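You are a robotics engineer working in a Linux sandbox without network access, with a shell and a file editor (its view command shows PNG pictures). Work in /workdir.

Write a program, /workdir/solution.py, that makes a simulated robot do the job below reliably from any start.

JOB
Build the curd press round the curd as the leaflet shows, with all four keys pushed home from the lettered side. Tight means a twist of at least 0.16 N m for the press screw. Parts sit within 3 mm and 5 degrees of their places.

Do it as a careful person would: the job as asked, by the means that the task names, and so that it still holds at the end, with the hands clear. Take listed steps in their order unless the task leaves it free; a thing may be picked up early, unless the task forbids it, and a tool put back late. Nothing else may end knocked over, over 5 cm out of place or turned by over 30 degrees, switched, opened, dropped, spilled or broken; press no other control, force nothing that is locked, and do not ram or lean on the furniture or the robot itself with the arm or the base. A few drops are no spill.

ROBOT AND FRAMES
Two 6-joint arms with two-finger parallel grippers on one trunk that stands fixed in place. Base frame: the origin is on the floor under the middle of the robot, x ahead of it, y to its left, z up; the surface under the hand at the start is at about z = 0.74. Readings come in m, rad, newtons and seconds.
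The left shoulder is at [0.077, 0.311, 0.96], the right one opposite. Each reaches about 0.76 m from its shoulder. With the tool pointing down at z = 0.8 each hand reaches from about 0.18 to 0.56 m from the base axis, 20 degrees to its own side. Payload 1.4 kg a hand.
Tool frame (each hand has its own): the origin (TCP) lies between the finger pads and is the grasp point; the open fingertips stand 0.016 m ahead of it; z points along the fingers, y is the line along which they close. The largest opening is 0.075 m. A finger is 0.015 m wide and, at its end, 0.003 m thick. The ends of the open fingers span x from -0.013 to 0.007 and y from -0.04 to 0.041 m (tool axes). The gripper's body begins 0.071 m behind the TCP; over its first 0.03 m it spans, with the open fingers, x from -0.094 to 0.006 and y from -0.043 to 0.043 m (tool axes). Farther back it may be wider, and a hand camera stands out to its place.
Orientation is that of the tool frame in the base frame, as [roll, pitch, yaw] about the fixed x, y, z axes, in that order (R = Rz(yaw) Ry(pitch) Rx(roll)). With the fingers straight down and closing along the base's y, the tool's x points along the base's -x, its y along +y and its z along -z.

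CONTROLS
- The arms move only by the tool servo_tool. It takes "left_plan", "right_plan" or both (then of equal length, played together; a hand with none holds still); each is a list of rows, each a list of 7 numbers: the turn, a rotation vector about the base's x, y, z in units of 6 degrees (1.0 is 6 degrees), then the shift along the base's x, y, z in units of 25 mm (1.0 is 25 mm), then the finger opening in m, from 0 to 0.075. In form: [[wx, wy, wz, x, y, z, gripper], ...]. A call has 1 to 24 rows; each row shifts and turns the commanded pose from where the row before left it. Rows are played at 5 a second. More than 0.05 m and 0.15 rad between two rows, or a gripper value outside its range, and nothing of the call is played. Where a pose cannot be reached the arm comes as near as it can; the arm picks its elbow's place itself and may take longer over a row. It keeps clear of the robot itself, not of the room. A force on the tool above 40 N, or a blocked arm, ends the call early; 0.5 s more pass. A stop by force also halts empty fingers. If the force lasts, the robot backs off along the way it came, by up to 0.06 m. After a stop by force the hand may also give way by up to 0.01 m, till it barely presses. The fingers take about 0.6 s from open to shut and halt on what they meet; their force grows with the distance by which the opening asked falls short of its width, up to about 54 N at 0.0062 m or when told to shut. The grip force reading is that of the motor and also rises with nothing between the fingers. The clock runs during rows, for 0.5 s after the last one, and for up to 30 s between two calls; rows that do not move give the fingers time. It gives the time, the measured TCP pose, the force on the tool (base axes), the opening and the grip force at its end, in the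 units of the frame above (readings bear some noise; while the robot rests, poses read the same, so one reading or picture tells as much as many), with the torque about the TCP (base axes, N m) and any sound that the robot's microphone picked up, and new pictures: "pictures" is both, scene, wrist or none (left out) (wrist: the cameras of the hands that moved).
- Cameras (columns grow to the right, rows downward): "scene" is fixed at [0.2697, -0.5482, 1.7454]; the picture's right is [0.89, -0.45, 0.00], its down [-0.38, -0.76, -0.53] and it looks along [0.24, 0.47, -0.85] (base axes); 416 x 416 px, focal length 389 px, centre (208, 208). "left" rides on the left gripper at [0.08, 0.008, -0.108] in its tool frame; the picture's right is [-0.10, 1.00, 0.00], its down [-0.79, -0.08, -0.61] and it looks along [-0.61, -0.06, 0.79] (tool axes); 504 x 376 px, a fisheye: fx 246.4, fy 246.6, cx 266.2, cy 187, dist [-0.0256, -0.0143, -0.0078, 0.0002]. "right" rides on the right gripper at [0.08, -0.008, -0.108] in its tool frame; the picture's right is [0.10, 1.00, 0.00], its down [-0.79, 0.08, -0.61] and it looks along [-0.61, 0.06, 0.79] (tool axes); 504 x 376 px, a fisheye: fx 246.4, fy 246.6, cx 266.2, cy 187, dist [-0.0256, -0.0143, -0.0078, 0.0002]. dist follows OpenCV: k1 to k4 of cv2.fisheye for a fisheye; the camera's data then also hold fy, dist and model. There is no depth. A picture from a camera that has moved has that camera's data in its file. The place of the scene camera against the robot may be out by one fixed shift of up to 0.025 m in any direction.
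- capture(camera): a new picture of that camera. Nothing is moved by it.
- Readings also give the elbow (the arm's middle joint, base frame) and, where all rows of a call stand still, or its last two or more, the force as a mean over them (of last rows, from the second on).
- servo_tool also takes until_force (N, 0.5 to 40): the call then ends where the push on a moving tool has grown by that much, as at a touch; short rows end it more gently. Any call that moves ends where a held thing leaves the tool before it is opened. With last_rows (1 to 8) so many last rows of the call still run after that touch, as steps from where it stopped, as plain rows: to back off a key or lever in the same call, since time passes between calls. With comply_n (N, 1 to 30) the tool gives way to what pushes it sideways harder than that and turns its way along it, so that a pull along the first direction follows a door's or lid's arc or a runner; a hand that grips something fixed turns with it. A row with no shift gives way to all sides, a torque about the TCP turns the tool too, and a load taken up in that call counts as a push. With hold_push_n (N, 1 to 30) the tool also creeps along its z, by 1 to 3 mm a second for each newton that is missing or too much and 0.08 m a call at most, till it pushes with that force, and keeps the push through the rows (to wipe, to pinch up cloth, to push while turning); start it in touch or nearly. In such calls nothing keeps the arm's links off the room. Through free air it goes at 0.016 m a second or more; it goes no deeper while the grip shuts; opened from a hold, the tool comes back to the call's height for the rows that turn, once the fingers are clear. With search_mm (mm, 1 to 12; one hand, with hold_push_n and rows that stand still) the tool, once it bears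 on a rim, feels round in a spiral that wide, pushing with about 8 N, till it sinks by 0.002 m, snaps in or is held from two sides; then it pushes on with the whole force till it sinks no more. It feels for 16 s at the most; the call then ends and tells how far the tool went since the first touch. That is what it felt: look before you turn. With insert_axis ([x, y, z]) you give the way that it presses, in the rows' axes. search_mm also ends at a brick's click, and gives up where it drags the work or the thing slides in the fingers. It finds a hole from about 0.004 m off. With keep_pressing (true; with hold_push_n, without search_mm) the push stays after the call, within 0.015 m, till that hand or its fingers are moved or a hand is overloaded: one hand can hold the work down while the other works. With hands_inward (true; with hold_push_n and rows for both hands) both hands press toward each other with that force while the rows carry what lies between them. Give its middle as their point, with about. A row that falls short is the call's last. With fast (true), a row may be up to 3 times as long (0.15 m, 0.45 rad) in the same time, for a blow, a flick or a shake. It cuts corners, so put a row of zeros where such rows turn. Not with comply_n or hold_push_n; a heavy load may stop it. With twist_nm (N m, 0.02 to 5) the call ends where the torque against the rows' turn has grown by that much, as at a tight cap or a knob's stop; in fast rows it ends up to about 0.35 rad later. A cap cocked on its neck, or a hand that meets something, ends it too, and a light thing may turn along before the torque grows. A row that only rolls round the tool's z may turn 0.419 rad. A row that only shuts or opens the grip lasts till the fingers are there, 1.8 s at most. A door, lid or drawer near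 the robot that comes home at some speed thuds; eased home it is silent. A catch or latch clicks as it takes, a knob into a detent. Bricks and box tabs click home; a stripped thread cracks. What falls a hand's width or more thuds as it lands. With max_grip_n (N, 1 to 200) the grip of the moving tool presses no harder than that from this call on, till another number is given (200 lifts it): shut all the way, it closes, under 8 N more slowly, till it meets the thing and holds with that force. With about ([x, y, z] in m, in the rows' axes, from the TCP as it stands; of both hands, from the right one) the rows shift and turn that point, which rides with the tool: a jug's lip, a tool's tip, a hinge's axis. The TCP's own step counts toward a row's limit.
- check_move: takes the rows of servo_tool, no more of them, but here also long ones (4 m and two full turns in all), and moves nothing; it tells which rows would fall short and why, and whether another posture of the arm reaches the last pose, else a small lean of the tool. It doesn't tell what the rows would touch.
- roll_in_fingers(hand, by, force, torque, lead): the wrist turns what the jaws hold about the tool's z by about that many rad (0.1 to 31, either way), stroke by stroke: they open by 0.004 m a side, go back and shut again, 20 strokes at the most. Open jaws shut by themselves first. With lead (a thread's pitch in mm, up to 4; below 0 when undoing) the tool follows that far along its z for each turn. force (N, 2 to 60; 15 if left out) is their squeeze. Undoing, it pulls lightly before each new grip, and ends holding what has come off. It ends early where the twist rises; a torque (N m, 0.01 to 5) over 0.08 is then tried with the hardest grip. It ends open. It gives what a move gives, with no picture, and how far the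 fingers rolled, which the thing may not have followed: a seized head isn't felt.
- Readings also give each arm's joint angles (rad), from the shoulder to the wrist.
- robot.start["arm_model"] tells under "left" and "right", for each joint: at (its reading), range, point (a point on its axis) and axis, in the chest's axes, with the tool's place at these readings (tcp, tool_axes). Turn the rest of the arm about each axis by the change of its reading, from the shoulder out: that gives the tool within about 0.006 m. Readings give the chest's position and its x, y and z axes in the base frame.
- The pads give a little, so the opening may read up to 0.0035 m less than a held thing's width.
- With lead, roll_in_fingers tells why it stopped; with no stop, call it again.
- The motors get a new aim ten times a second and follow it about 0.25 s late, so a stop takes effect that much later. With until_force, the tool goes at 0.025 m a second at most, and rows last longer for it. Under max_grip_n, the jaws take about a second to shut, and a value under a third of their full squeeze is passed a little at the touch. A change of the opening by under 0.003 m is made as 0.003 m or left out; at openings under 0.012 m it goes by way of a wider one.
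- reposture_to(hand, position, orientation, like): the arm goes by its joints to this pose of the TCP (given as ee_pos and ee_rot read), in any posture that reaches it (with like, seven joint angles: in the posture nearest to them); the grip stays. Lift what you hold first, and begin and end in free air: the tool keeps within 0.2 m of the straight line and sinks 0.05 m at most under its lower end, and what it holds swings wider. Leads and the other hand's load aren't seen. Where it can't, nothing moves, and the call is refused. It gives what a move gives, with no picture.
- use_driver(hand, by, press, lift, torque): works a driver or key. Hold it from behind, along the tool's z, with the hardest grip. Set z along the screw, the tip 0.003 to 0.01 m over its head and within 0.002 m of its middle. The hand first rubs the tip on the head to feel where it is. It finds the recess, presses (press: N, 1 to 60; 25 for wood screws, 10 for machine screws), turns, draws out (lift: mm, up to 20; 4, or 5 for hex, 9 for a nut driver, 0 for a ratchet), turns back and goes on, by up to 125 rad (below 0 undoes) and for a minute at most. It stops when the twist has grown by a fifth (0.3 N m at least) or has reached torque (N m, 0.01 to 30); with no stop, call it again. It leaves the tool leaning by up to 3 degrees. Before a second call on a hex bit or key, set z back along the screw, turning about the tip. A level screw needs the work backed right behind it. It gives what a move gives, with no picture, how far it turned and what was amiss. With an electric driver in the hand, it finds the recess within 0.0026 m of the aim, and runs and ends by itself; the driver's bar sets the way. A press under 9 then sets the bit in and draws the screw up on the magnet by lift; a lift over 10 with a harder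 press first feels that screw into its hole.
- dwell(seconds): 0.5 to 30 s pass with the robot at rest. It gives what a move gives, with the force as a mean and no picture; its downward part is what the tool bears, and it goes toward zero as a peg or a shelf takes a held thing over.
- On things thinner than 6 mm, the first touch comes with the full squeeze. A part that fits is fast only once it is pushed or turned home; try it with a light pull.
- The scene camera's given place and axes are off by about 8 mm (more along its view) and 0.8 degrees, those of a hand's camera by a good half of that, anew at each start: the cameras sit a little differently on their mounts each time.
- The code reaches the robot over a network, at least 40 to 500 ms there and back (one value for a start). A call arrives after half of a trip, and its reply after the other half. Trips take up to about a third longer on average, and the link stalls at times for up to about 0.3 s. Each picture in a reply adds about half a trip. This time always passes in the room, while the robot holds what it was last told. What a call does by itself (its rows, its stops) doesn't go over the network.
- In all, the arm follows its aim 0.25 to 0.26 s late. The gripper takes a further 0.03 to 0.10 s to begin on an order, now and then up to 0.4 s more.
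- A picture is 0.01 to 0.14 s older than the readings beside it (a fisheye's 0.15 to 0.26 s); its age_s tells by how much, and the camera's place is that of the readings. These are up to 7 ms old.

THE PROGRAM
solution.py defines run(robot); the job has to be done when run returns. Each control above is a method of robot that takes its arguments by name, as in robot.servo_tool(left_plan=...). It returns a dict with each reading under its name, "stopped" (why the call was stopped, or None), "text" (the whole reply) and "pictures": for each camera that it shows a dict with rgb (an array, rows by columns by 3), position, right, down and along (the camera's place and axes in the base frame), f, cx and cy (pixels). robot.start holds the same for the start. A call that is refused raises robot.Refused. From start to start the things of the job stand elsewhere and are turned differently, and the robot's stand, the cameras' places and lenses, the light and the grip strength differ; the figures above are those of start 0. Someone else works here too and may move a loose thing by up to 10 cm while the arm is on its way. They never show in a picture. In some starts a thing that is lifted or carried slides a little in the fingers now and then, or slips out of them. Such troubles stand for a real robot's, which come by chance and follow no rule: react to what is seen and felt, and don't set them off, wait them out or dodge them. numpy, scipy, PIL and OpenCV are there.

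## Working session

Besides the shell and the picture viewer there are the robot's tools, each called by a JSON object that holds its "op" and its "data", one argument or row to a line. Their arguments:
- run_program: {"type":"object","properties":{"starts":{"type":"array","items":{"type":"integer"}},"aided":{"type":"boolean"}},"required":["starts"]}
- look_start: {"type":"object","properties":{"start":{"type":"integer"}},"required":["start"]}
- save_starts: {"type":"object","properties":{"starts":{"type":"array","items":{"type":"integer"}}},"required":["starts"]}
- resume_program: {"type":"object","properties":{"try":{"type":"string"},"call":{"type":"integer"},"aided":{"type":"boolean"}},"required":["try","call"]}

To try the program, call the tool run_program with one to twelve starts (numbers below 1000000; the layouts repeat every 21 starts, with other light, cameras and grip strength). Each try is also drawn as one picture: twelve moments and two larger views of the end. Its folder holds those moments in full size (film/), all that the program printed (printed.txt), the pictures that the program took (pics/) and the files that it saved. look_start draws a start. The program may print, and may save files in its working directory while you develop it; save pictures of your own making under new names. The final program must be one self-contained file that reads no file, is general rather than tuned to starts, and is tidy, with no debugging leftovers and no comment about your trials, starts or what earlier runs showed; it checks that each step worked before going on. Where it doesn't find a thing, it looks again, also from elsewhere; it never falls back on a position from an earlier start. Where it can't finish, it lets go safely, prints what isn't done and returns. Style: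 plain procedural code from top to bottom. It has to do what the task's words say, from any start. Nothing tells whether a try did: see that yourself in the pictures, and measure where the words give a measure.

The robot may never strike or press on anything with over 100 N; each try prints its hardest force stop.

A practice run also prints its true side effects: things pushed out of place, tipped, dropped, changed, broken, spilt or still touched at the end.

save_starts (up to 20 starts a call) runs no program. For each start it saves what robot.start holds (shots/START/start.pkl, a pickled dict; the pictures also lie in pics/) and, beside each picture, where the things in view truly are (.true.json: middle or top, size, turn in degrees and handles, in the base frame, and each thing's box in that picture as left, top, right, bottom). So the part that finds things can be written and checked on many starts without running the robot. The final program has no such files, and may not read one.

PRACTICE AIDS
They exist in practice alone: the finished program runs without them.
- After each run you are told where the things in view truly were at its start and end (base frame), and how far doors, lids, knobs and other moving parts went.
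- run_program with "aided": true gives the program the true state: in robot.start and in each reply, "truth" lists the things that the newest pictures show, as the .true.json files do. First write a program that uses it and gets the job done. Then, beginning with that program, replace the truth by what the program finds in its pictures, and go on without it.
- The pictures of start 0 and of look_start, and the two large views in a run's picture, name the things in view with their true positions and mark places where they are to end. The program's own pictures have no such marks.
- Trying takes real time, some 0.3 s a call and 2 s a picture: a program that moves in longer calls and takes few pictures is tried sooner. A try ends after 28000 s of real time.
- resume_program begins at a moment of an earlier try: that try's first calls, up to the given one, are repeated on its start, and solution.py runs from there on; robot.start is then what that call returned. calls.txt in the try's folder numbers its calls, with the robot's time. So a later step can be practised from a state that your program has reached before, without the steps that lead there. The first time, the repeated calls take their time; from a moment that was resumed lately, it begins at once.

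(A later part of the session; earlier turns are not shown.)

```bash
cd /workdir; cat src/g_find.py src/h_room.py
```

```text
# ---------------------------------------------------------------- finding things

# Each colour in log(red / green), log(green / blue) and log brightness: its mean, its scatter, and how the first two go with the third.
COLOURS = {
    "pale": ((0.15, 0.32, 5.11), (0.045, 0.07, 0.28), (-0.22, -0.35)),
    "oak": ((0.32, 0.56, 4.69), (0.065, 0.11, 0.45), (-0.26, -0.24)),
    "walnut": ((0.45, 0.45, 4.13), (0.11, 0.12, 0.5), (-0.14, -0.09)),
    "white": ((0.05, 0.12, 5.25), (0.04, 0.05, 0.26), (-0.1, -0.26)),
    "red": ((0.82, 0.29, 4.31), (0.16, 0.11, 0.4), (-0.22, -0.18)),
    "blue": ((-0.2, -0.16, 4.62), (0.14, 0.11, 0.4), (-0.06, 0.05)),
    "brass": ((0.3, 1.1, 4.52), (0.09, 0.22, 0.4), (-0.29, -0.42)),
    "black": ((0.09, 0.13, 3.9), (0.07, 0.09, 0.45), (0.0, -0.05)),
    "green": ((-0.21, 0.18, 5.02), (0.07, 0.06, 0.4), (0.15, -0.15))}
PASSES_FOR = {"pale": {"oak": 0.4, "white": 0.8}, "oak": {"pale": 0.5, "walnut": 0.4}, "walnut": {"oak": 0.25, "red": 0.2}, "white": {"pale": 0.1}}


def likeness(rgb, colour):
    """How much pixels look like a colour, from 0 to 1."""
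    logs = np.log(np.asarray(rgb, np.float32) + 12)
    a, b, bright = logs[..., 0] - logs[..., 1], logs[..., 1] - logs[..., 2], logs.mean(-1)
    odds = {}
    for name, (mean, scatter, slope) in COLOURS.items():
        c = bright - mean[2]
        square = ((a - mean[0] - slope[0] * c) / scatter[0]) ** 2 + ((b - mean[1] - slope[1] * c) / scatter[1]) ** 2 + (c / scatter[2]) ** 2
        odds[name] = (1 + square / 12) ** -7.5 / float(np.prod(scatter)) ** 0.5
    return sum(odds[name] * share for name, share in {colour: 1.0, **PASSES_FOR.get(colour, {})}.items()) / sum(odds.values())


def colour_match(view, thing, T):
    """How well the colour of a thing shows on its visible faces."""
    skin = thing.form.skin[::max(1, len(thing.form.skin) // 400)]
    if thing in job.trays:
        rim = thing.kind.form.points[thing.kind.form.points[:, 2] > -0.1 * MM]
        inner, outer = (pixels(view, carry(inv(view.pose) @ T, rim * scale)) for scale in (0.95, 1.09))
        both = is_clear(view, inner) & is_clear(view, outer)
        return float(np.mean(likeness(sample(view.rgb, inner), "pale") * likeness(sample(view.rgb, outer), "green") * both) / max(both.mean(), 0.1))
    skin = skin[skin[:, 2] > 46 * MM] if thing.form is SCREW else skin
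    for form, place in [(thing.form, T)] + in_the_way(thing, view):
        skin = skin[~hidden_by(form.boxes, carry(inv(place), view.pose[:3, 3]), carry(inv(place) @ T, skin), 0)]
    uv = pixels(view, carry(inv(view.pose) @ T, skin))
    uv = uv[is_clear(view, uv)]
    return float(likeness(sample(view.rgb, uv), thing.kind.colour).mean()) if len(uv) else 0.0


def silhouette(form, R, level):
    """Points round the outline, seen from above, of what reaches up to level, from the shape's middle; and their outward directions."""
    area = np.zeros((1000, 1000), np.uint8)
    boxes = (corners_of(form.boxes) - middle_of(form)) @ R.T
    for corners in boxes[boxes[..., 2].max(1) - boxes[..., 2].min() >= level * MM]:
        cv2.fillConvexPoly(area, cv2.convexHull(np.round(corners[:, :2] * 2000 + 500).astype(np.int32)), 1)
    ring = max(cv2.findContours(area, cv2.RETR_EXTERNAL, cv2.CHAIN_APPROX_NONE)[0], key=len)[:, 0]
    along = np.roll(ring, -3, 0) - np.roll(ring, 3, 0)
    some = np.linspace(0, len(ring), 36, endpoint=False).astype(int) + len(ring) // 72
    return (ring[some] - 500) / 2000, np.arctan2(along[some, 0], -along[some, 1])


def accounted_for(view):
    """Where a picture shows the room beyond the table, or parts that are already known."""
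    covered = np.zeros_like(view.clear)
    green = cv2.morphologyEx((likeness(view.rgb, "green") > 0.7).astype(np.uint8), cv2.MORPH_OPEN, np.ones((5, 5)))
    patches = [p for p in cv2.findContours(green, cv2.RETR_EXTERNAL, cv2.CHAIN_APPROX_SIMPLE)[0] if cv2.contourArea(p) > 2500]
    if patches:
        table = cv2.fillConvexPoly(covered.copy(), cv2.convexHull(np.vstack(patches)), 1)
        covered = 1 - cv2.dilate(table, np.ones((25, 25)))
    for thing in known_things():
        if thing not in job.trays:
            for box in thing.form.boxes:
                points = carry(inv(view.pose) @ pose_of(thing), np.stack(np.meshgrid(*np.linspace(*box, 3).T), -1).reshape(-1, 3))
                if points[:, 2].min() > 0:
                    cv2.fillConvexPoly(covered, cv2.convexHull(np.round(pixels(view, points)).astype(np.int32)), 1)
    return covered


def top_view(view, plane, cell, colour):
    """For a grid of points on a level: how much an edge shows there in each of twelve directions, and how much a colour."""
    uv = pixels(view, carry(inv(view.pose), plane))
    clear = (cv2.erode(is_clear(view, uv).astype(np.uint8), np.ones((3, 3))) > 0) & (sample(view.taken, uv) == 0)
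    rgb = sample(cv2.GaussianBlur(view.rgb, (0, 0), max(0.5, 0.3 * cell / MM)), uv).astype(np.float32)
    channels = cv2.transform(rgb, MIX)
    channels /= cv2.GaussianBlur(channels[..., 0], (0, 0), 2.0)[..., None] + 40
    du, dv = (cv2.Scharr(channels, -1, *order, scale=1 / 32) for order in ((1, 0), (0, 1)))
    cosine, sine = (du * du - dv * dv).sum(-1), (2 * du * dv).sum(-1)
    strength = np.hypot(cosine, sine) + (0.6 * EDGE_FLOOR) ** 2
    edges = [np.maximum(cosine * float(np.cos(2 * a)) + sine * float(np.sin(2 * a)), 0) / strength for a in np.arange(12) * np.pi / 12]
    return [np.where(clear, cv2.blur(edge ** 3, (3, 3)), 0.2) for edge in edges], np.where(clear, likeness(rgb, colour), 0.3)


def guesses(view, kind, R, levels, period, region, count):
    """The places within region where a top view of the picture looks most like a kind of part lying as R."""
    size = norm(kind.form.high - kind.form.low)
    cell = float(np.clip(size / 60, 1.5 * MM, 5 * MM))
    rim = int(size / 2 / cell) + 4
    xs, ys = (np.arange(a - rim * cell, b + rim * cell, cell) for a, b in zip(*region))
    yaws = np.arange(0, period, np.clip(4 * cell / size / DEG, 3, 10)) * DEG
    merit = np.zeros((len(yaws), (len(ys) - 2 * rim) // 2, (len(xs) - 2 * rim) // 2), np.float32)

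    def at(image, offset):
        j, i = rim + np.round(offset).astype(int)
        return image[i::2, j::2][:merit.shape[1], :merit.shape[2]]

    for level in levels:
        plane = np.stack(np.broadcast_arrays(xs[None], ys[:, None], (TABLE + TRAY) / 2 + level * MM), -1)
        edges, colour = top_view(view, plane, cell, kind.colour)
        points, outward = silhouette(kind.form, R, level)
        for total, yaw in zip(merit, yaws):
            for point, a in zip(points @ rz(yaw)[:2, :2].T / cell, outward + yaw):
                step = 2 * np.array([np.cos(a), np.sin(a)])
                total += at(edges[round(a / np.pi * 12) % 12], point) + 0.6 * at(colour, point - step) - 0.4 * at(colour, point + step)
    found = []
    for _ in range(count):
        k, i, j = np.unravel_index(merit.argmax(), merit.shape)
        point = plane[rim + 2 * i, rim + 2 * j]
        sight = point - view.pose[:3, 3]
        point = point + sight / sight[2] * (ground(point[None])[0] - (TABLE + TRAY) / 2) * (size < 0.28)
        found.append((merit[k, i, j] / len(levels), frame(point, rz(yaws[k]) @ R) @ frame(-middle_of(kind.form))))
        merit[np.abs(wrap(yaws - yaws[k], period * DEG)) < 20 * DEG, max(0, i - 2):i + 3, max(0, j - 2):j + 3] = 0
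    return found


def ground(points):
    """The height of the table or tray under points."""
    height = np.full(len(points), TABLE)
    for tray in job.trays:
        if tray.local is not None:
            height[(np.abs(carry(inv(tray.local), points))[:, :2] <= tray.form.high[:2]).all(1)] = TRAY
    return height


def settled(thing, T):
    """The pose in which a thing comes to rest from T, and how closely that is known."""
    form = thing.form
    if thing in job.trays or form is BASE:
        return frame([*T[:2, 3], TABLE + 45 * MM if form is BASE else TRAY], rz(yaw_of(T))), (0.2, 0.5)
    body = np.vstack([form.points, form.skin])
    centre = -8 * MM * Y if "key" in thing.name else 44 * MM * Z if form is SCREW else middle_of(form)
    for _ in range(3):
        points = carry(T, body)
        need = ground(points) - points[:, 2]
        arms = (points - carry(T, centre))[need > need.max() - 20 * MM]
        need = need[need > need.max() - 20 * MM]
        some = slice(None, None, max(1, len(need) // 250))
        tilt_x, tilt_y, rise = linprog([0, 0, 1], -np.column_stack([arms[:, 1], -arms[:, 0], np.ones(len(arms))])[some], -need[some],
                                       bounds=[(-0.12, 0.12)] * 2 + [(None, None)]).x
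        T = shifted(pivot(carry(T, centre), [tilt_x, tilt_y, 0]) @ T, rise * Z)
        if np.hypot(tilt_x, tilt_y) < 0.01:
            break
    heights = ground(np.vstack([carry(T, body) + 3 * MM * way for way in (X, -X, Y, -Y)]))
    return T, (5, 2.5) if np.ptp(heights) > 0 or form is SCREW else (1.5, 0.7) if "key" in thing.name else (0.4, 0.5)


def lay(thing, T, yaw_doubt=4, place_doubt=5):
    """Believe that a thing lies at rest about at T."""
    T, (tilt_doubt, height_doubt) = settled(thing, T)
    M = lever(T[:3, 3] - carry(T, middle_of(thing.form)))
    attach(thing, None, T, M @ spread([tilt_doubt, tilt_doubt, yaw_doubt], [place_doubt, place_doubt, height_doubt]) @ M.T)


def overlaps(thing, T):
    """Whether a thing at T would share its room with another part."""
    points = carry(T, thing.form.skin[::max(1, len(thing.form.skin) // 200)])
    return any(inside(carry(inv(pose_of(other)), points), other.form.boxes).mean() > 0.12
               for other in known_things() if other is not thing and other not in job.trays)


def evidence(view, thing, found):
    """How well a fit bears out that the thing is there, from 0 to 1, and how much that counts."""
    whole = SimpleNamespace(**{**vars(view), "clear": np.ones_like(view.clear)})
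    points, tangents, weights = outline(whole, thing.form, found.pose)
    if found.length < 25:
        return 0.0, 0.0
    share = found.length / max(found.length, weights @ drawn(view, found.pose, points, tangents)[2])
    sharpness = min(1.0, 0.3 / norm(found.pose[:3, 3] - view.pose[:3, 3]))
    return found.score * min(1.0, 0.4 + colour_match(view, thing, found.pose)) - 0.003 * found.strain, (share * sharpness) ** 2


def verdict(marks):
    score, weight = np.array(marks).T
    return (score @ weight + 0.03) / (weight.sum() + 0.15)


def confirm(thing, views):
    """Whether the views show a thing about where it is believed to be; if so its pose is learnt, else forgotten."""
    thing.mark = verdict([evidence(view, thing, sighting(view, thing)) for view in views])
    if thing.mark < 0.33:
        thing.local = None
        return False
    for view in views:
        observe(view, thing)
    return True


def find(thing, views, region, rests=None, count=6):
    """Search the views for a thing within region; if it is there, learn its pose."""
    options, thing.local = [], None
    for view in views:
        view.pose = pose_of(view.camera)
        view.taken = accounted_for(view)
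        for rest in rests or thing.kind.rests:
            options += [(merit, T, view) for merit, T in guesses(view, thing.kind, *rest, region, count)]
    best, tried = (0.0, None), []
    for _, T, view in sorted(options, key=lambda o: -o[0]):
        if len(tried) >= 2 * count or any(norm(gap(T, U)[3:]) < 4 * MM and norm(gap(T, U)[:3]) < 6 * DEG for U in tried):
            continue
        lay(thing, T)
        if overlaps(thing, thing.local):
            continue
        tried.append(T)
        found = sighting(view, thing)
        marks = [evidence(view, thing, found)]
        if marks[0][0] < max(0.3, best[0] - 0.1):
            continue
        lay(thing, found.pose, 1.5, 1.5)
        marks += [evidence(other, thing, sighting(other, thing)) for other in views if other is not view]
        if verdict(marks) > best[0] and not overlaps(thing, thing.local):
            best = verdict(marks), thing.local
    thing.local, thing.mark = None, best[0]
    if best[0] < 0.37:
        return False
    lay(thing, best[1], 2, 2)
    for view in views:
        observe(view, thing)
    return True


def credible(found):
    return found.score > 0.45 and found.length > 30 and found.strain < 40


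def observe(view, thing):
    """Learn from a picture where a thing is, if it shows about where it is believed to be."""
    found = sighting(view, thing)
    if credible(found):
        learn(*found.lesson)


def keep_view(arm):
    """The arm's newest picture, with its camera's pose as an unknown of its own, so that it stays of use."""
    view, here = arm.view, pose_of(arm.camera)
    view.camera = add_node(None, here, np.zeros((6, 6)))
    copy = np.eye(len(job.covariance))
    copy[view.camera.slot] = sensitivity(arm.camera, here[:3, 3])
    job.covariance = copy @ job.covariance @ copy.T
    return view


def add_thing(name, side=0):
    job.things.append(add_node(None, None, np.zeros((6, 6)), name=name, kind=KINDS[name], form=KINDS[name].form, seat=None,
                               last_seen=np.array([0.42, 0.33 * side, TRAY])))
    return job.things[-1]


def find_tray(arm, tray, views):
    """Find a tray by its outline and its racked parts together, and then each of these parts in its rack."""
    racks = [(name, frame(np.array(place) * MM, R)) for name, place, R in RACKS[arm.name]]
    tray.form = laden(tray.kind.form, [(KINDS[name].form, T) for name, T in racks])
    found = find(tray, views[:1], side_region(arm, 0.3, 0.62, 0.15, 0.5))
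    for view in views * found:
        get_bearings(view)
        observe(view, tray)
    tray.form = tray.kind.form
    if found:
        parts = [add_thing(name, arm.side) for name, _ in racks]
        for part, (_, T) in zip(parts, racks):
            attach(part, tray, T, spread([0.6, 0.6, 0.8], [1.2, 1.2, 0.4]))
        for part in parts:
            confirm(part, views)
    return found


def side_region(arm, near=0.24, far=0.68, inner=0.0, outer=0.6):
    return (near, min(inner * arm.side, outer * arm.side)), (far, max(inner * arm.side, outer * arm.side))


def keyhole_signs(view, base):
    """For each keyhole that a picture could show, on either side: a vote for the base's lettered side being its -y, and its weight."""
    view.pose, T, votes = pose_of(view.camera), pose_of(base), []
    eye = carry(inv(T), view.pose[:3, 3])
    for end, side in itertools.product(BOTH, BOTH):
        hole = np.array([100 * end, 65 * side, -18.7]) * MM
        patch = hole + np.array([[[x + dx, 0, dz] for dx in (-2, 0, 2) for dz in (-2, 0, 2)] for x in (0, -11, 11)]) * MM
        uv = pixels(view, carry(inv(view.pose) @ T, patch))
        size = 9 * MM * side * unit(eye - hole)[1] / norm(eye - hole) * view.focal[0]
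        hidden = any(hidden_by(form.boxes, carry(inv(U), view.pose[:3, 3]), carry(inv(U) @ T, hole[None]), 4 * MM)[0] for form, U in in_the_way(base, view))
        if size > 2.5 and is_clear(view, uv).all() and not hidden:
            light = sample(view.rgb, uv).mean((1, 2)) + 3
            votes.append((-side * np.clip((0.85 - light[0] / light[1:].min()) / 0.15, -1, 1), size - 2))
    return votes


# ---------------------------------------------------------------- room to move

def solid(*blocks):
    return SimpleNamespace(boxes=np.array(blocks), low=np.min(blocks, (0, 1)), high=np.max(blocks, (0, 1)))


TRUNK = solid(block(280, 860, 800, 865, x=28), block(70, 70, 860, 1500, x=-30))
BEYOND_REACH = solid(block(400, 2000, 740, 1000, x=900))
LINK = solid(block(300, 80, -40, 75, x=125))


def gripper_solid(opening):
    reach = opening / MM / 2
    return solid(*[block(8 - back, thick, top, bottom, x=(8 + back) / 2, y=s * (reach + thick / 2)) for s in BOTH
                   for back, thick, top, bottom in ((-16, 4, 2, 16), (-30, 7, -14, 2), (-50, 15, -35, -14), (-78, 24, -60, -35))],
                 block(106, 100, -101, -60, x=-41), block(76, 76, -275, -101, x=-44), block(115, 40, -150, -100, x=48))


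def gripper_balls(opening):
    """Balls, as x, y, z and radius in the tool's frame, that cover the gripper."""
    balls = [(x, s * (opening / MM / 2 + r), z, r) for s in BOTH
             for z, back, r in ((14.5, -8, 1.5), (8, -13, 2), (0, -20, 2.6), (-10, -28, 3.2), (-22, -38, 5), (-36, -54, 8), (-50, -70, 11.5))
             for x in np.linspace(back + r, 9 - r, 4)]
    balls += [(x, y, -76, 20) for x in (-78, -53, -28, -3) for y in (-34, 0, 34)]
    balls += [(-44, 0, -110, 48), (-44, 0, -160, 48), (87, 0, -117, 28), (55, 0, -128, 18), (25, 0, -135, 18)]
    return np.array(balls) * MM


def posture(arm, T):
    """The joint readings at which the tool truly is at T."""
    return joints_for(arm.side, inv(pose_of(arm.parent)) @ T) - true_joints(arm, 0)


def tool_at(arm, q):
    return pose_of(arm.parent) @ chain(arm.side, true_joints(arm, q))[2]


def arm_solids(arm, q, opening):
    axes, points, T = chain(arm.side, true_joints(arm, q))
    shoulder = pose_of(arm.parent)
    links = [(unit(b - a), a) for a, b in zip(points[1:3], points[2:4])]
    return [(gripper_solid(opening), shoulder @ T)] + [
        (LINK, shoulder @ frame(start, np.column_stack([way, axes[1], np.cross(way, axes[1])]))) for way, start in links]


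def other_arm(arm):
    return job.arms[arm is job.arms[0]]


def obstacles(*but):
    """The shapes and poses of all that the arms have to keep clear of, besides each other."""
    things = [(thing.form, pose_of(thing)) for thing in known_things() if thing not in but]
    cleats = [(solid(*CLEATS[hand]), tray.local) for hand, tray in zip(HANDS, job.trays) if tray.local is not None]
    return things + cleats + [(TRUNK, np.eye(4)), (BEYOND_REACH, np.eye(4))]


def box_distance(points, low, high):
    beyond = np.maximum(low.astype(np.float32) - points, points - high.astype(np.float32))
    outside = np.maximum(beyond, 0)
    return np.sqrt(np.einsum("ij,ij->i", outside, outside)) + np.minimum(np.maximum(np.maximum(beyond[:, 0], beyond[:, 1]), beyond[:, 2]), 0)


def clearance(centres, radii, solids, far=30 * MM, floor=TABLE):
    """For each set of balls, the least distance to the table and the solids, up to far."""
    flat = centres.reshape(-1, 3).astype(np.float32)
    radii = np.broadcast_to(radii, centres.shape[:-1]).ravel().astype(np.float32)
    room = np.minimum(flat[:, 2] - floor - radii, far)
    for form, T in solids:
        corners = carry(T, corners_of([np.array([form.low, form.high])])[0])
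        near = np.arange(len(flat))
        for axis in (2, 1, 0):
            near = near[np.abs(flat[near, axis] - corners[:, axis].mean()) < np.ptp(corners[:, axis]) / 2 + radii[near] + far]
        local = carry(inv(T), flat[near]).astype(np.float32)
        for box in form.boxes if len(near) else ():
            room[near] = np.minimum(room[near], box_distance(local, *box) - radii[near])
    return room.reshape(centres.shape[:-1]).min(-1, initial=far)


def arm_room(arm, q, opening, solids, load=()):
    """The clearance of an arm at each of the postures q; load are points that ride with the tool."""
    _, points, T = chain(arm.side, true_joints(arm, q))
    balls = np.vstack([gripper_balls(opening), np.pad(np.reshape(load, (-1, 3)), ((0, 0), (0, 1)))])
    links = [points[..., 2, :] + share * (points[..., 3, :] - points[..., 2, :]) for share in (0, 0.25, 0.5, 0.75, 1)]
    centres = np.concatenate([carry(T, balls[:, :3]), np.stack(links, -2)], -2)
    return clearance(carry(pose_of(arm.parent), centres), np.r_[balls[:, 3], [55 * MM] * 5], solids)


def load_of(arm):
    if arm.held is None:
        return ()
    return carry(arm.held.local, arm.held.form.points[::max(1, len(arm.held.form.points) // 150)])


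def raised(arm, q, height):
    """A posture with the tool higher up, leaning outward as far as that takes."""
    T = tool_at(arm, q)
    across = unit(np.cross(T[:3, 3] - pose_of(arm.parent)[:3, 3], Z))
    options = posture(arm, nudged(T, np.array([[*across * lean, 0, 0, height] for lean in np.arange(0, 1, 0.1)])))
    possible = (leeway(options) > min(0.05, leeway(q)) - 1e-6) & (np.abs(options - q).max(1) < 1.5)
    return options[possible.argmax()] if possible.any() else q - [0, height / 0.4, 0, 0, 0, 0]


def arch(start, over_start, over_goal, goal):
    t = np.linspace(0, 1, 16 + int(np.abs(goal - start) @ [25, 25, 20, 10, 10, 8]))[:, None]
    s = 1 - t
    return s ** 5 * start + (5 * s ** 4 * t + 10 * s ** 3 * t ** 2) * over_start + (10 * s ** 2 * t ** 3 + 5 * s * t ** 4) * over_goal + t ** 5 * goal


def route(arm, goal, opening):
    """Postures that lead clear of everything to the posture goal, arching as high as needed; None if there are none."""
    other, load, ends = other_arm(arm), load_of(arm), np.array([arm.q, goal])
    hazards = [(obstacles(arm.held), 20 * MM), (arm_solids(other, other.q, other.width), 30 * MM)]
    rooms = [arm_room(arm, ends, opening, solids, load) for solids, _ in hazards]
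    heights = np.array([0, 30, 60, 100, 150, 220]) * MM
    overs = [[raised(arm, q, height) for height in heights] for q in ends]
    best = -7 * MM, None
    for i, j in sorted(itertools.product(range(len(heights)), repeat=2), key=lambda pair: pair[0] ** 2 + pair[1] ** 2):
        path = arch(arm.q, overs[0][i], overs[1][j], goal)
        if leeway(path).min() < min(0.03, leeway(ends).min()) - 0.01:
            continue
        away = norm(tool_at(arm, path)[:, None, :3, 3] - tool_at(arm, ends)[:, :3, 3])
        spare = min((arm_room(arm, path, opening, solids, load) - np.minimum(wanted, (room - 1 * MM + 0.15 * away).min(1))).min()
                    for (solids, wanted), room in zip(hazards, rooms))
        best = max(best, (spare, path), key=lambda pair: pair[0])
        if spare >= -1e-6:
            break
    return best[1]
```

```bash
cd /workdir; cat src/i_grasp.py src/j_move.py
```

```text
# ---------------------------------------------------------------- choosing a grasp

PAD_POINT = 10 * MM


def pinches(points, axes, width, leans=range(-48, 49, 6), skews=(0,), top=1000, cost=0.0):
    """Tool poses in a part's frame that close along the axes at the points (x, y, z in mm, and a cost), at many leans.

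    A skewed tool comes at the part askew, and the part rights itself between the closing fingers.
    """
    axis, point, flip, lean, skew = map(np.array, zip(*itertools.product(axes, points, BOTH, leans, skews)))
    closing, down = axis * flip[:, None], np.where(np.abs(axis[:, 2:]) > 0.9, Y, -Z)
    R = np.stack([np.cross(closing, down), closing, down], -1) @ ry(lean * DEG)
    tool, gripped = (frame(point[:, :3] * MM, axes) @ frame(-PAD_POINT * Z) for axes in (R @ rx(skew * DEG), R))
    bite = top - (carry(tool, [[0, s * width * MM / 2, 16 * MM] for s in BOTH])[..., 2] / MM).max(1)
    cost = cost + point[:, 3] + np.abs(skew) / 15 + np.maximum(8 - bite, 0) / 8
    return tuple(column[bite > 3] for column in (tool, gripped, np.full(len(R), width * MM), cost))


def grasp_table(*groups):
    tool, gripped, width, cost = map(np.concatenate, zip(*groups))
    return SimpleNamespace(tool=tool, gripped=gripped, width=width, cost=cost)


def some_of(table, rows):
    return SimpleNamespace(**{name: column[rows] for name, column in vars(table).items()})


ALL_ROUND = rz(np.arange(12) * np.pi / 12) @ Y
SKEWS = range(-24, 25, 6)
STEEP = range(-78, 79, 6)
KEY_GRASPS = grasp_table(pinches([(0, y, z, abs(y + 11) / 20 + (z - 2) / 10) for y in (-11, -15, -19) for z in (2, 4, 6)], [X], 16, STEEP))
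GRASPS = {
    "base": grasp_table(pinches([(x, 0, -4, abs(x) / 15) for x in (0, -12, 12)], [Y], 60.4, skews=(0, -8, 8))),
    "plate": grasp_table(pinches([(x, 0, z, abs(x) / 40) for x in (0, -15, 15, -30, 30) for z in (9, 10.5, 12)], [Y], 57, skews=SKEWS, top=11)),
    "curd": grasp_table(pinches([(x, 0, z, abs(x) / 12 + (z - 20) / 20) for x in (0, -8, 8) for z in (20, 28)], [Y], 54, skews=SKEWS, top=40)),
    "side board": grasp_table(pinches([(x, 0, z, abs(x) / 50 + abs(z - 68) / 30) for x in (0, -25, 25) for z in (64, 68, 70, 72)], [Y], 14, skews=SKEWS, top=74)),
    "end board": grasp_table(pinches([(0, y, z, abs(y) / 25 + abs(z - 56) / 30) for y in (0, -12, 12) for z in (52, 56, 58, 60)], [X], 10, skews=SKEWS, top=62)),
    "follower": grasp_table(pinches([(0, 0, 22, 0), (0, 0, 26, 0.3)], ALL_ROUND, 32)),
    "pad": grasp_table(pinches([(0, 0, z, (z - 15) / 6) for z in (15, 17, 19)], ALL_ROUND, 18, STEEP)),
    "upright": grasp_table(pinches([(0, 0, z, abs(z - 100) / 100) for z in (70, 85, 100, 115, 125)], [Y], 26, range(-90, 91, 3))),
    "long key": KEY_GRASPS,
    "short key": KEY_GRASPS,
    "beam": grasp_table(pinches([(x, 0, z, abs(x) / 50 + (z - 11) / 40) for x in (0, -20, 20, -40, 40) for z in (11, 15, 19)], [Y], 40, skews=SKEWS, top=22)),
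    "screw": grasp_table(pinches([(0, 0, 57, 0)], [Y], 13), pinches([(0, 0, 55, 0)], [X], 55.5, STEEP, cost=0.2))}


def opening_for(width):
    return min(width + 9 * MM, 0.075)


def rate_poses(arm, T, width, solids, rated):
    """Lower the marks in rated by how cramped the arm is with the tool at T; minus infinity where it cannot be there."""
    live = np.isfinite(rated)
    marks = np.full(rated.shape, -np.inf)
    for size in np.unique(width):
        some = live & (width == size)
        q = posture(arm, T[some])
        free = leeway(q)
        room = np.full(len(q), -1.0)
        room[free > 0.03] = arm_room(arm, q[free > 0.03], opening_for(size), solids)
        marks[some] = np.where(room > -1 * MM, -np.maximum(5 * np.maximum(0.2 - free, 0), np.maximum(1 - room / (5 * MM), 0) ** 2), -np.inf)
    return np.minimum(rated, marks)


def ways_out(T):
    """Three directions in which the hand may leave a pose: backward, slanting and upward."""
    return np.array([unit(-T[..., :3, 2] * (1 - share) + Z * share) for share in (0, 0.5, 1)])


def rate_visit(arm, T, width, solids, rated):
    """Rate tool poses that the open hand has to get to or leave, for each of its ways out."""
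    rated = rate_poses(arm, T, width, solids, rated)
    marks = np.array([rated - 0.02 * i for i in range(3)])
    for (i, way), distance in itertools.product(enumerate(ways_out(T)), (15 * MM, 45 * MM)):
        marks[i] = rate_poses(arm, shifted(T, way * distance), width, solids, marks[i])
    return marks


def rate_pick(arm, table, T, solids, way=Z):
    """Marks for taking a thing that lies at T with each grasp, and drawing it out along way."""
    tools = T @ table.tool
    marks = rate_poses(arm, shifted(tools, 25 * MM * way), table.width, [], np.where(tools[..., 2, 2] < -0.3, 0.0, -np.inf))
    return rate_visit(arm, tools, table.width, solids, marks) - table.cost / 2 - 0.3 * (1 + tools[..., 2, 2])


def rate_place(arm, table, T, before, solids):
    """Marks for bringing a thing by way of the poses before to T with each grasp, and leaving it there."""
    tools = T @ table.gripped
    marks = np.zeros(tools.shape[:-2])
    for U in before:
        marks = rate_poses(arm, U @ table.gripped, table.width, solids, marks)
    return rate_visit(arm, tools, table.width, solids, marks) - table.cost / 2 - 0.3 * (1 + tools[..., 2, 2])


def seat_for(thing, on, place, R, way=-Z, depth=5, lead=(0, 0, 0), final=True, cost=0.0):
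    """A place (mm) for a part on another (None: the room): how it is turned, and the way and depth that it goes in.

    With a lead, the part is offered that far aside and tilted, so that one corner, its toe, goes in first.
    """
    local, aside = frame(np.array(place) * MM, R), np.array(lead) * MM
    corners = carry(local, corners_of(thing.form.boxes).reshape(-1, 3))
    front = corners[corners @ way > (corners @ way).max() - 0.5 * MM]
    middle, half = (front.max(0) + front.min(0)) / 2, np.ptp(front, axis=0) / 2
    tilt = np.cross(way, np.sign(aside) * np.minimum(2.2 * MM / (half + 1e-9), 7 * DEG))
    return Node(on=on, local=local, way=way, depth=depth * MM, aside=aside, tilt=tilt, toe=middle - np.sign(aside) * half,
                foot=carry(inv(local), middle), final=final, cost=cost)


def seat_pose(seat):
    return pose_of(seat.on) @ seat.local


def seat_way(seat):
    return pose_of(seat.on)[:3, :3] @ seat.way


def entry_pose(seat, deep, aside=0.0, tilted=0.0):
    """The pose of a part whose toe has gone deep past the seat's mouth, with shares of the seat's lead and tilt."""
    local = pivot(seat.toe, seat.tilt * tilted) @ seat.local
    return pose_of(seat.on) @ shifted(local, seat.way * (deep - seat.depth) + seat.aside * aside)


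def misfit(thing, seat):
    """How far a part is short of its seat, how far beside its line, and how much it is turned from it."""
    T, home, way = pose_of(thing), seat_pose(seat), seat_way(seat)
    off = carry(home, seat.foot) - carry(T, seat.foot)
    angle = np.arccos(min(1.0, abs(T[:3, 2] @ home[:3, 2]))) if thing.name in ("pad", "screw") else norm(gap(T, home)[:3])
    return off @ way, norm(off - way * (off @ way)), angle


def engaged(thing, seat):
    """Whether a part is already some way into a seat."""
    short, beside, angle = misfit(thing, seat)
    return seat.on is not None and short < seat.depth - 6 * MM and beside < 3 * MM and angle < 8 * DEG


def rate_seat(arm, thing, table, seat, solids):
    before = [pose_of(thing)] if engaged(thing, seat) else [entry_pose(seat, -15 * MM, 1, 1), entry_pose(seat, 0, 1, 1), entry_pose(seat, seat.depth / 2)]
    return rate_place(arm, table, seat_pose(seat), before, solids).max(0) - seat.cost


def free_spots(thing, solids):
    """Poses in which a thing could be put down on the level, clear of everything else."""
    form, spots = thing.form, []
    rng = np.random.default_rng(0)
    for R, _, _ in thing.kind.rests:
        corners = corners_of(form.boxes).reshape(-1, 3) @ R.T
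        if form is not SCREW or R is not FLAT:
            places = rng.uniform([0.34, -0.45, 0], [0.56, 0.45, 0], (600, 3)) - corners[:, 2].min() * Z
            spots.append(frame(places, rz(rng.uniform(0, 2 * np.pi, 600)) @ R))
    spots = np.concatenate(spots)
    points = carry(spots, form.points[::max(1, len(form.points) // 60)])
    heights = np.array([ground((points + 6 * MM * way).reshape(-1, 3)).reshape(points.shape[:2]) for way in (X, -X, Y, -Y)])
    level = (np.ptp(heights, axis=(0, 2)) == 0) & (points[..., 0].min(1) > 0.3)
    lifts = heights[0, :, :1] * Z
    clear = clearance(points + lifts[:, None] + 14 * MM * Z, 0, solids) > 12 * MM
    return shifted(spots, lifts)[level & clear][:120]


def plan_move(thing, seats, stops=()):
    """The best arm and grasp to take a thing to one of the seats; else to one of the stops or to a free spot, to take it anew there."""
    table, solids = GRASPS[thing.name], obstacles(thing)
    if thing.parent in job.arms:
        arms, picks = [thing.parent], [np.zeros(1)]
        first = grasp_table((inv(thing.local)[None], inv(thing.local)[None], [thing.parent.grip_width], [0.0]))
    else:
        arms, first = job.arms, table
        picks = [rate_pick(arm, table, pose_of(thing), solids, -seat_way(thing.seat) if thing.seat else Z).max(0) for arm in arms]
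    stops = [] if any(engaged(thing, stop) for stop in stops) else list(stops)
    options = [(-np.inf, None, 0, None)]
    for (arm, pick), seat in itertools.product(zip(arms, picks), seats + stops):
        rows = np.flatnonzero(np.isfinite(pick))
        if len(rows):
            marks = pick[rows] + rate_seat(arm, thing, some_of(first, rows), seat, solids)
            options.append((marks.max(), arm, rows[marks.argmax()], seat))
    if max(option[0] for option in options) < -1.3 - min(seat.cost for seat in seats):
        spots = free_spots(thing, solids)
        onward = np.full(len(spots), -6.0)
        for arm in job.arms:
            place = np.max([rate_seat(arm, thing, table, seat, solids) for seat in seats + stops], 0)
            rows = best_rows(place)
            onward = np.maximum(onward, (rate_pick(arm, some_of(table, rows), spots[:, None], solids).max(0) + place[rows]).max(1, initial=-np.inf))
        for arm, pick in zip(arms, picks):
            rows = best_rows(pick)
            marks = rate_place(arm, some_of(first, rows), spots[:, None], [shifted(spots[:, None], 20 * MM * Z)], solids).max(0)
            marks += pick[rows] + onward[:, None] - 0.5
            if marks.size:
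                k, i = np.unravel_index(marks.argmax(), marks.shape)
                options.append((marks[k, i], arm, rows[i], seat_for(thing, None, spots[k, :3, 3] / MM, spots[k, :3, :3], final=False)))
    mark, arm, row, seat = max(options, key=lambda option: option[0])
    if arm is None:
        raise Trouble(f"no hand can take the {thing.name} to its place")
    return SimpleNamespace(mark=mark, arm=arm, grasp=some_of(first, [row]), seat=seat)


def best_rows(marks, count=30):
    """The best few grasps, and a spread of the others that are possible."""
    order = np.argsort(-marks)[:np.isfinite(marks).sum()]
    return np.unique(np.r_[order[:count // 2], order[:len(order) // 2 + 1:max(1, len(order) // count)]])


# ---------------------------------------------------------------- moving the soft arms

ROW_UNITS = np.repeat([6 * DEG, 25 * MM], 3)
WIDE = 0.075
WEIGHTS = {"base": 8.0, "plate": 0.3, "curd": 1.9, "side board": 0.9, "end board": 0.3, "follower": 0.4, "pad": 0.4,
           "upright": 0.7, "long key": 0.1, "beam": 1.4, "short key": 0.1, "screw": 0.8}


def give(arm, q, force, point):
    """How far the joints yield when the tool exerts a force at a point of its own frame."""
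    axes, points, T = chain(arm.side, q)
    return (np.cross(axes, carry(T, point)[..., None, :] - points) * force[..., None, :]).sum(-1) / JOINT_STIFFNESS


def burden(arm, q):
    """How far the joints yield to the weight of what the hand holds."""
    if arm.held is None:
        return 0 * q
    return give(arm, q, WEIGHTS[arm.held.name] * Z, carry(arm.held.local, middle_of(arm.held.form)))


def send(arm, commands, **options):
    """Have the robot play commanded postures, one a row."""
    T = chain(arm.side, np.vstack([arm.command, commands]))[2]
    steps = gap(T[:-1], T[1:])
    parts = np.maximum(norm(steps[:, :3]) / 0.149, norm(steps[:, 3:]) / 0.049).astype(int) + 1
    rows = [[*map(float, step / ROW_UNITS), float(arm.opening)] for step in np.repeat(steps / parts[:, None], parts, 0)]
    for first in range(0, len(rows), 24):
        reply = job.robot.servo_tool(**{arm.name + "_plan": rows[first:first + 24]}, **options)
        take_readings(reply)
        if reply["stopped"]:
            arm.command, arm.effort = arm.q, np.zeros(6)
            raise Trouble(f"the {arm.name} arm was stopped: {reply['stopped']}")
    arm.command = commands[-1]


def drive(arm, postures, efforts):
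    """Command postures so that the joints get there, or bear on with the efforts, in spite of sag and sticking."""
    wanted, before = postures + efforts, arm.q + arm.effort
    slack, commands = np.clip((arm.command - arm.sag - before) / JOINT_STICKING, -1, 1), []
    for q, step in zip(wanted, np.diff(wanted, axis=0, prepend=[before])):
        slack = np.clip(slack + step / 0.0005, -1, 1)
        commands.append(q + arm.sag + slack * JOINT_STICKING)
    arm.effort = efforts[-1]
    send(arm, commands + commands[-1:])
    return slack


def follow(arm, path, pace=1.0):
    """Go through free air along postures, starting and stopping gently, and learn the sag at the end."""
    T = chain(arm.side, path)[2]
    steps = gap(T[:-1], T[1:])
    along = np.r_[0, np.cumsum(np.maximum(norm(steps[:, :3]) / 0.14, norm(steps[:, 3:]) / 0.042) / pace + 1e-9)]
    marks = np.linspace(0, along[-1], int(along[-1] / 20) + 2)
    for start, end in zip(marks, marks[1:]):
        ramp = np.arange(1, int(end - start) + 4)
        speeds = np.minimum(np.minimum(ramp, ramp[::-1]), 3)
        postures = np.column_stack([np.interp(start + (end - start) * np.cumsum(speeds) / speeds.sum(), along, joint) for joint in path.T])
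        before = arm.q
        slack = drive(arm, postures, burden(arm, postures))
        if norm(tool_at(arm, arm.q)[:3, 3] - tool_at(arm, postures[-1])[:3, 3]) > 20 * MM:
            raise Trouble(f"the {arm.name} arm is held up")
        lag = arm.command - arm.q - arm.effort
        arm.sag = np.where(np.abs(arm.q - before) > 0.001, lag - slack * JOINT_STICKING, np.clip(arm.sag, lag - JOINT_STICKING, lag + JOINT_STICKING))


def reachable(arm, T):
    q = posture(arm, T)
    if leeway(q).min() < -0.02:
        raise Trouble(f"the {arm.name} arm cannot reach far enough")
    return q


def glide(arm, T, pace=0.35):
    """Take the tool straight to T."""
    reachable(arm, T)
    path = posture(arm, between(pose_of(arm), T, 12))
    follow(arm, path[np.isfinite(path).all(1)], pace)


def set_fingers(arm, opening, **options):
    arm.opening = opening
    send(arm, [arm.command], **options)


def rest_pose(arm):
    return frame([0.29, 0.45 * arm.side, 1.0], aim(20 * arm.side, 5))


def make_way(arm, postures):
    """Send the other arm to its rest if it is near where this one is going."""
    other = other_arm(arm)
    if arm_room(arm, postures, WIDE, arm_solids(other, other.q, other.width), load_of(arm)).min() < 25 * MM:
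        travel(other, rest_pose(other), insist=False)


def travel(arm, T, opening=None, insist=True):
    """Take the tool to T round all that is in the way."""
    goal, other = reachable(arm, T), other_arm(arm)
    opening = arm.opening if opening is None else opening
    if insist:
        make_way(arm, goal[None])
    path = route(arm, goal, max(opening, arm.width))
    if path is None and insist:
        travel(other, rest_pose(other), insist=False)
        path = route(arm, goal, max(opening, arm.width))
    if path is None:
        raise Trouble(f"the {arm.name} arm finds no free way")
    arm.opening = opening
    follow(arm, path, 1.0 if arm.held is None else 0.75)


# ---------------------------------------------------------------- looking

def vantages():
    """Camera poses all round the origin that have it in a part of the picture which the fingers leave free."""
    bearing, height, distance, roll, aside = np.array(list(itertools.product(
        range(0, 360, 20), (22, 35, 48, 62, 78), (0.17, 0.22, 0.29), range(-90, 91, 30), (-30, 0, 30)))).T
    sight = rz(bearing * DEG) @ ry(-(90 + height) * DEG) @ rz(-90 * DEG)
    return frame(-sight[:, :, 2] * distance[:, None], sight @ rz(roll * DEG) @ rx(-18 * DEG) @ ry(aside * DEG))


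VANTAGES = vantages()


def best_view(arm, points, slant, screens=()):
    """The cost and the tool pose of the best look at points; slant gives the cost of each direction to look from."""
    cameras = shifted(VANTAGES, points.mean(0))
    tools = cameras @ inv(arm.camera.local)
    q, solids = posture(arm, tools), obstacles()
    live = leeway(q) > 0.08
    offsets = VANTAGES[live, :3, 3]
    cost = norm(offsets) / 0.15 + slant(unit(offsets)) + 0.12 * norm(q[live] - arm.q) + 2 * np.maximum(0.25 - leeway(q[live]), 0)
    eyes, which = np.unique(cameras[live, :3, 3].round(5), axis=0, return_inverse=True)
    starts, ends, hidden = np.repeat(eyes, len(points), 0), np.tile(points, (len(eyes), 1)), False
    for form, T in solids + list(screens):
        hidden = hidden | hidden_by(form.boxes, carry(inv(T), starts), carry(inv(T), ends), -1 * MM)
    cost += 4 * np.reshape(hidden, (len(eyes), len(points))).mean(1)[which.ravel()]
    order = np.argsort(cost)
    for some in np.split(order, range(60, len(order), 60)):
        free = np.minimum(arm_room(arm, q[live][some], WIDE, solids) + 10 * MM, arm_room(arm, q[live][some], WIDE, screens)) > 29 * MM
        if free.any():
            return cost[some[free.argmax()]], tools[live][some[free.argmax()]]
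    return np.inf, None


def look(arm, *things):
    """Take a picture and learn from it where the things are; which of them it showed."""
    age_wobble(other_arm(arm))
    take_view(arm, job.robot.capture(camera=arm.name)["pictures"][arm.name])
    get_bearings(arm.view)
    return [thing for thing in things if thing.local is not None and track(arm.view, thing)]


def slide_of(thing, turns, shifts):
    """The covariance of a held thing's turning about the finger pads and sliding between them."""
    M = lever(thing.local[:3, 3] - PAD_POINT * Z)
    return M @ spread(turns, shifts) @ M.T


def track(view, thing):
    """observe, allowing for the thing having slid in the fingers or been nudged if the picture fits that clearly better."""
    found = sighting(view, thing)
    if found.score < 0.8 and found.length > 30 and thing not in job.trays and (thing.seat is None or thing.seat.on is None):
        kept = job.covariance.copy()
        loosen(thing, slide_of(thing, [1, 7, 1], [5, 0.5, 5]) if thing.parent in job.arms else spread([1, 1, 5], [6, 6, 1]))
        shifted_find = sighting(view, thing)
        if shifted_find.score > found.score + 0.1 and credible(shifted_find):
            found = shifted_find
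        else:
            job.covariance = kept
    if credible(found):
        learn(*found.lesson)
    return credible(found)


def lookouts(arm):
    return [frame([x, y * arm.side, z], aim(yaw * arm.side, lean))
            for x, y, z, yaw, lean in ((0.42, 0.15, 1.0, -40, 20), (0.36, 0.33, 0.99, 0, 5), (0.48, 0.35, 0.98, 5, 25))]


def view_from(arm, T):
    travel(arm, T, WIDE)
    look(arm, *job.trays, job.base)
    return keep_view(arm)


def seek(thing):
    """Search for a thing: from above the side of the table where it last was, then from above the other."""
    near = min(job.arms, key=lambda arm: -arm.side * thing.last_seen[1])
    for arm in (near, other_arm(near)):
        views = []
        for T in sorted(lookouts(arm), key=lambda T: norm(T[:2, 3] - thing.last_seen[:2])):
            views.append(view_from(arm, T))
            if find(thing, views, side_region(arm, inner=-0.1)) and (thing.mark > 0.55 or len(views) == 3):
                return
            thing.local = None
    raise Trouble(f"the {thing.name} is nowhere to be seen")
```

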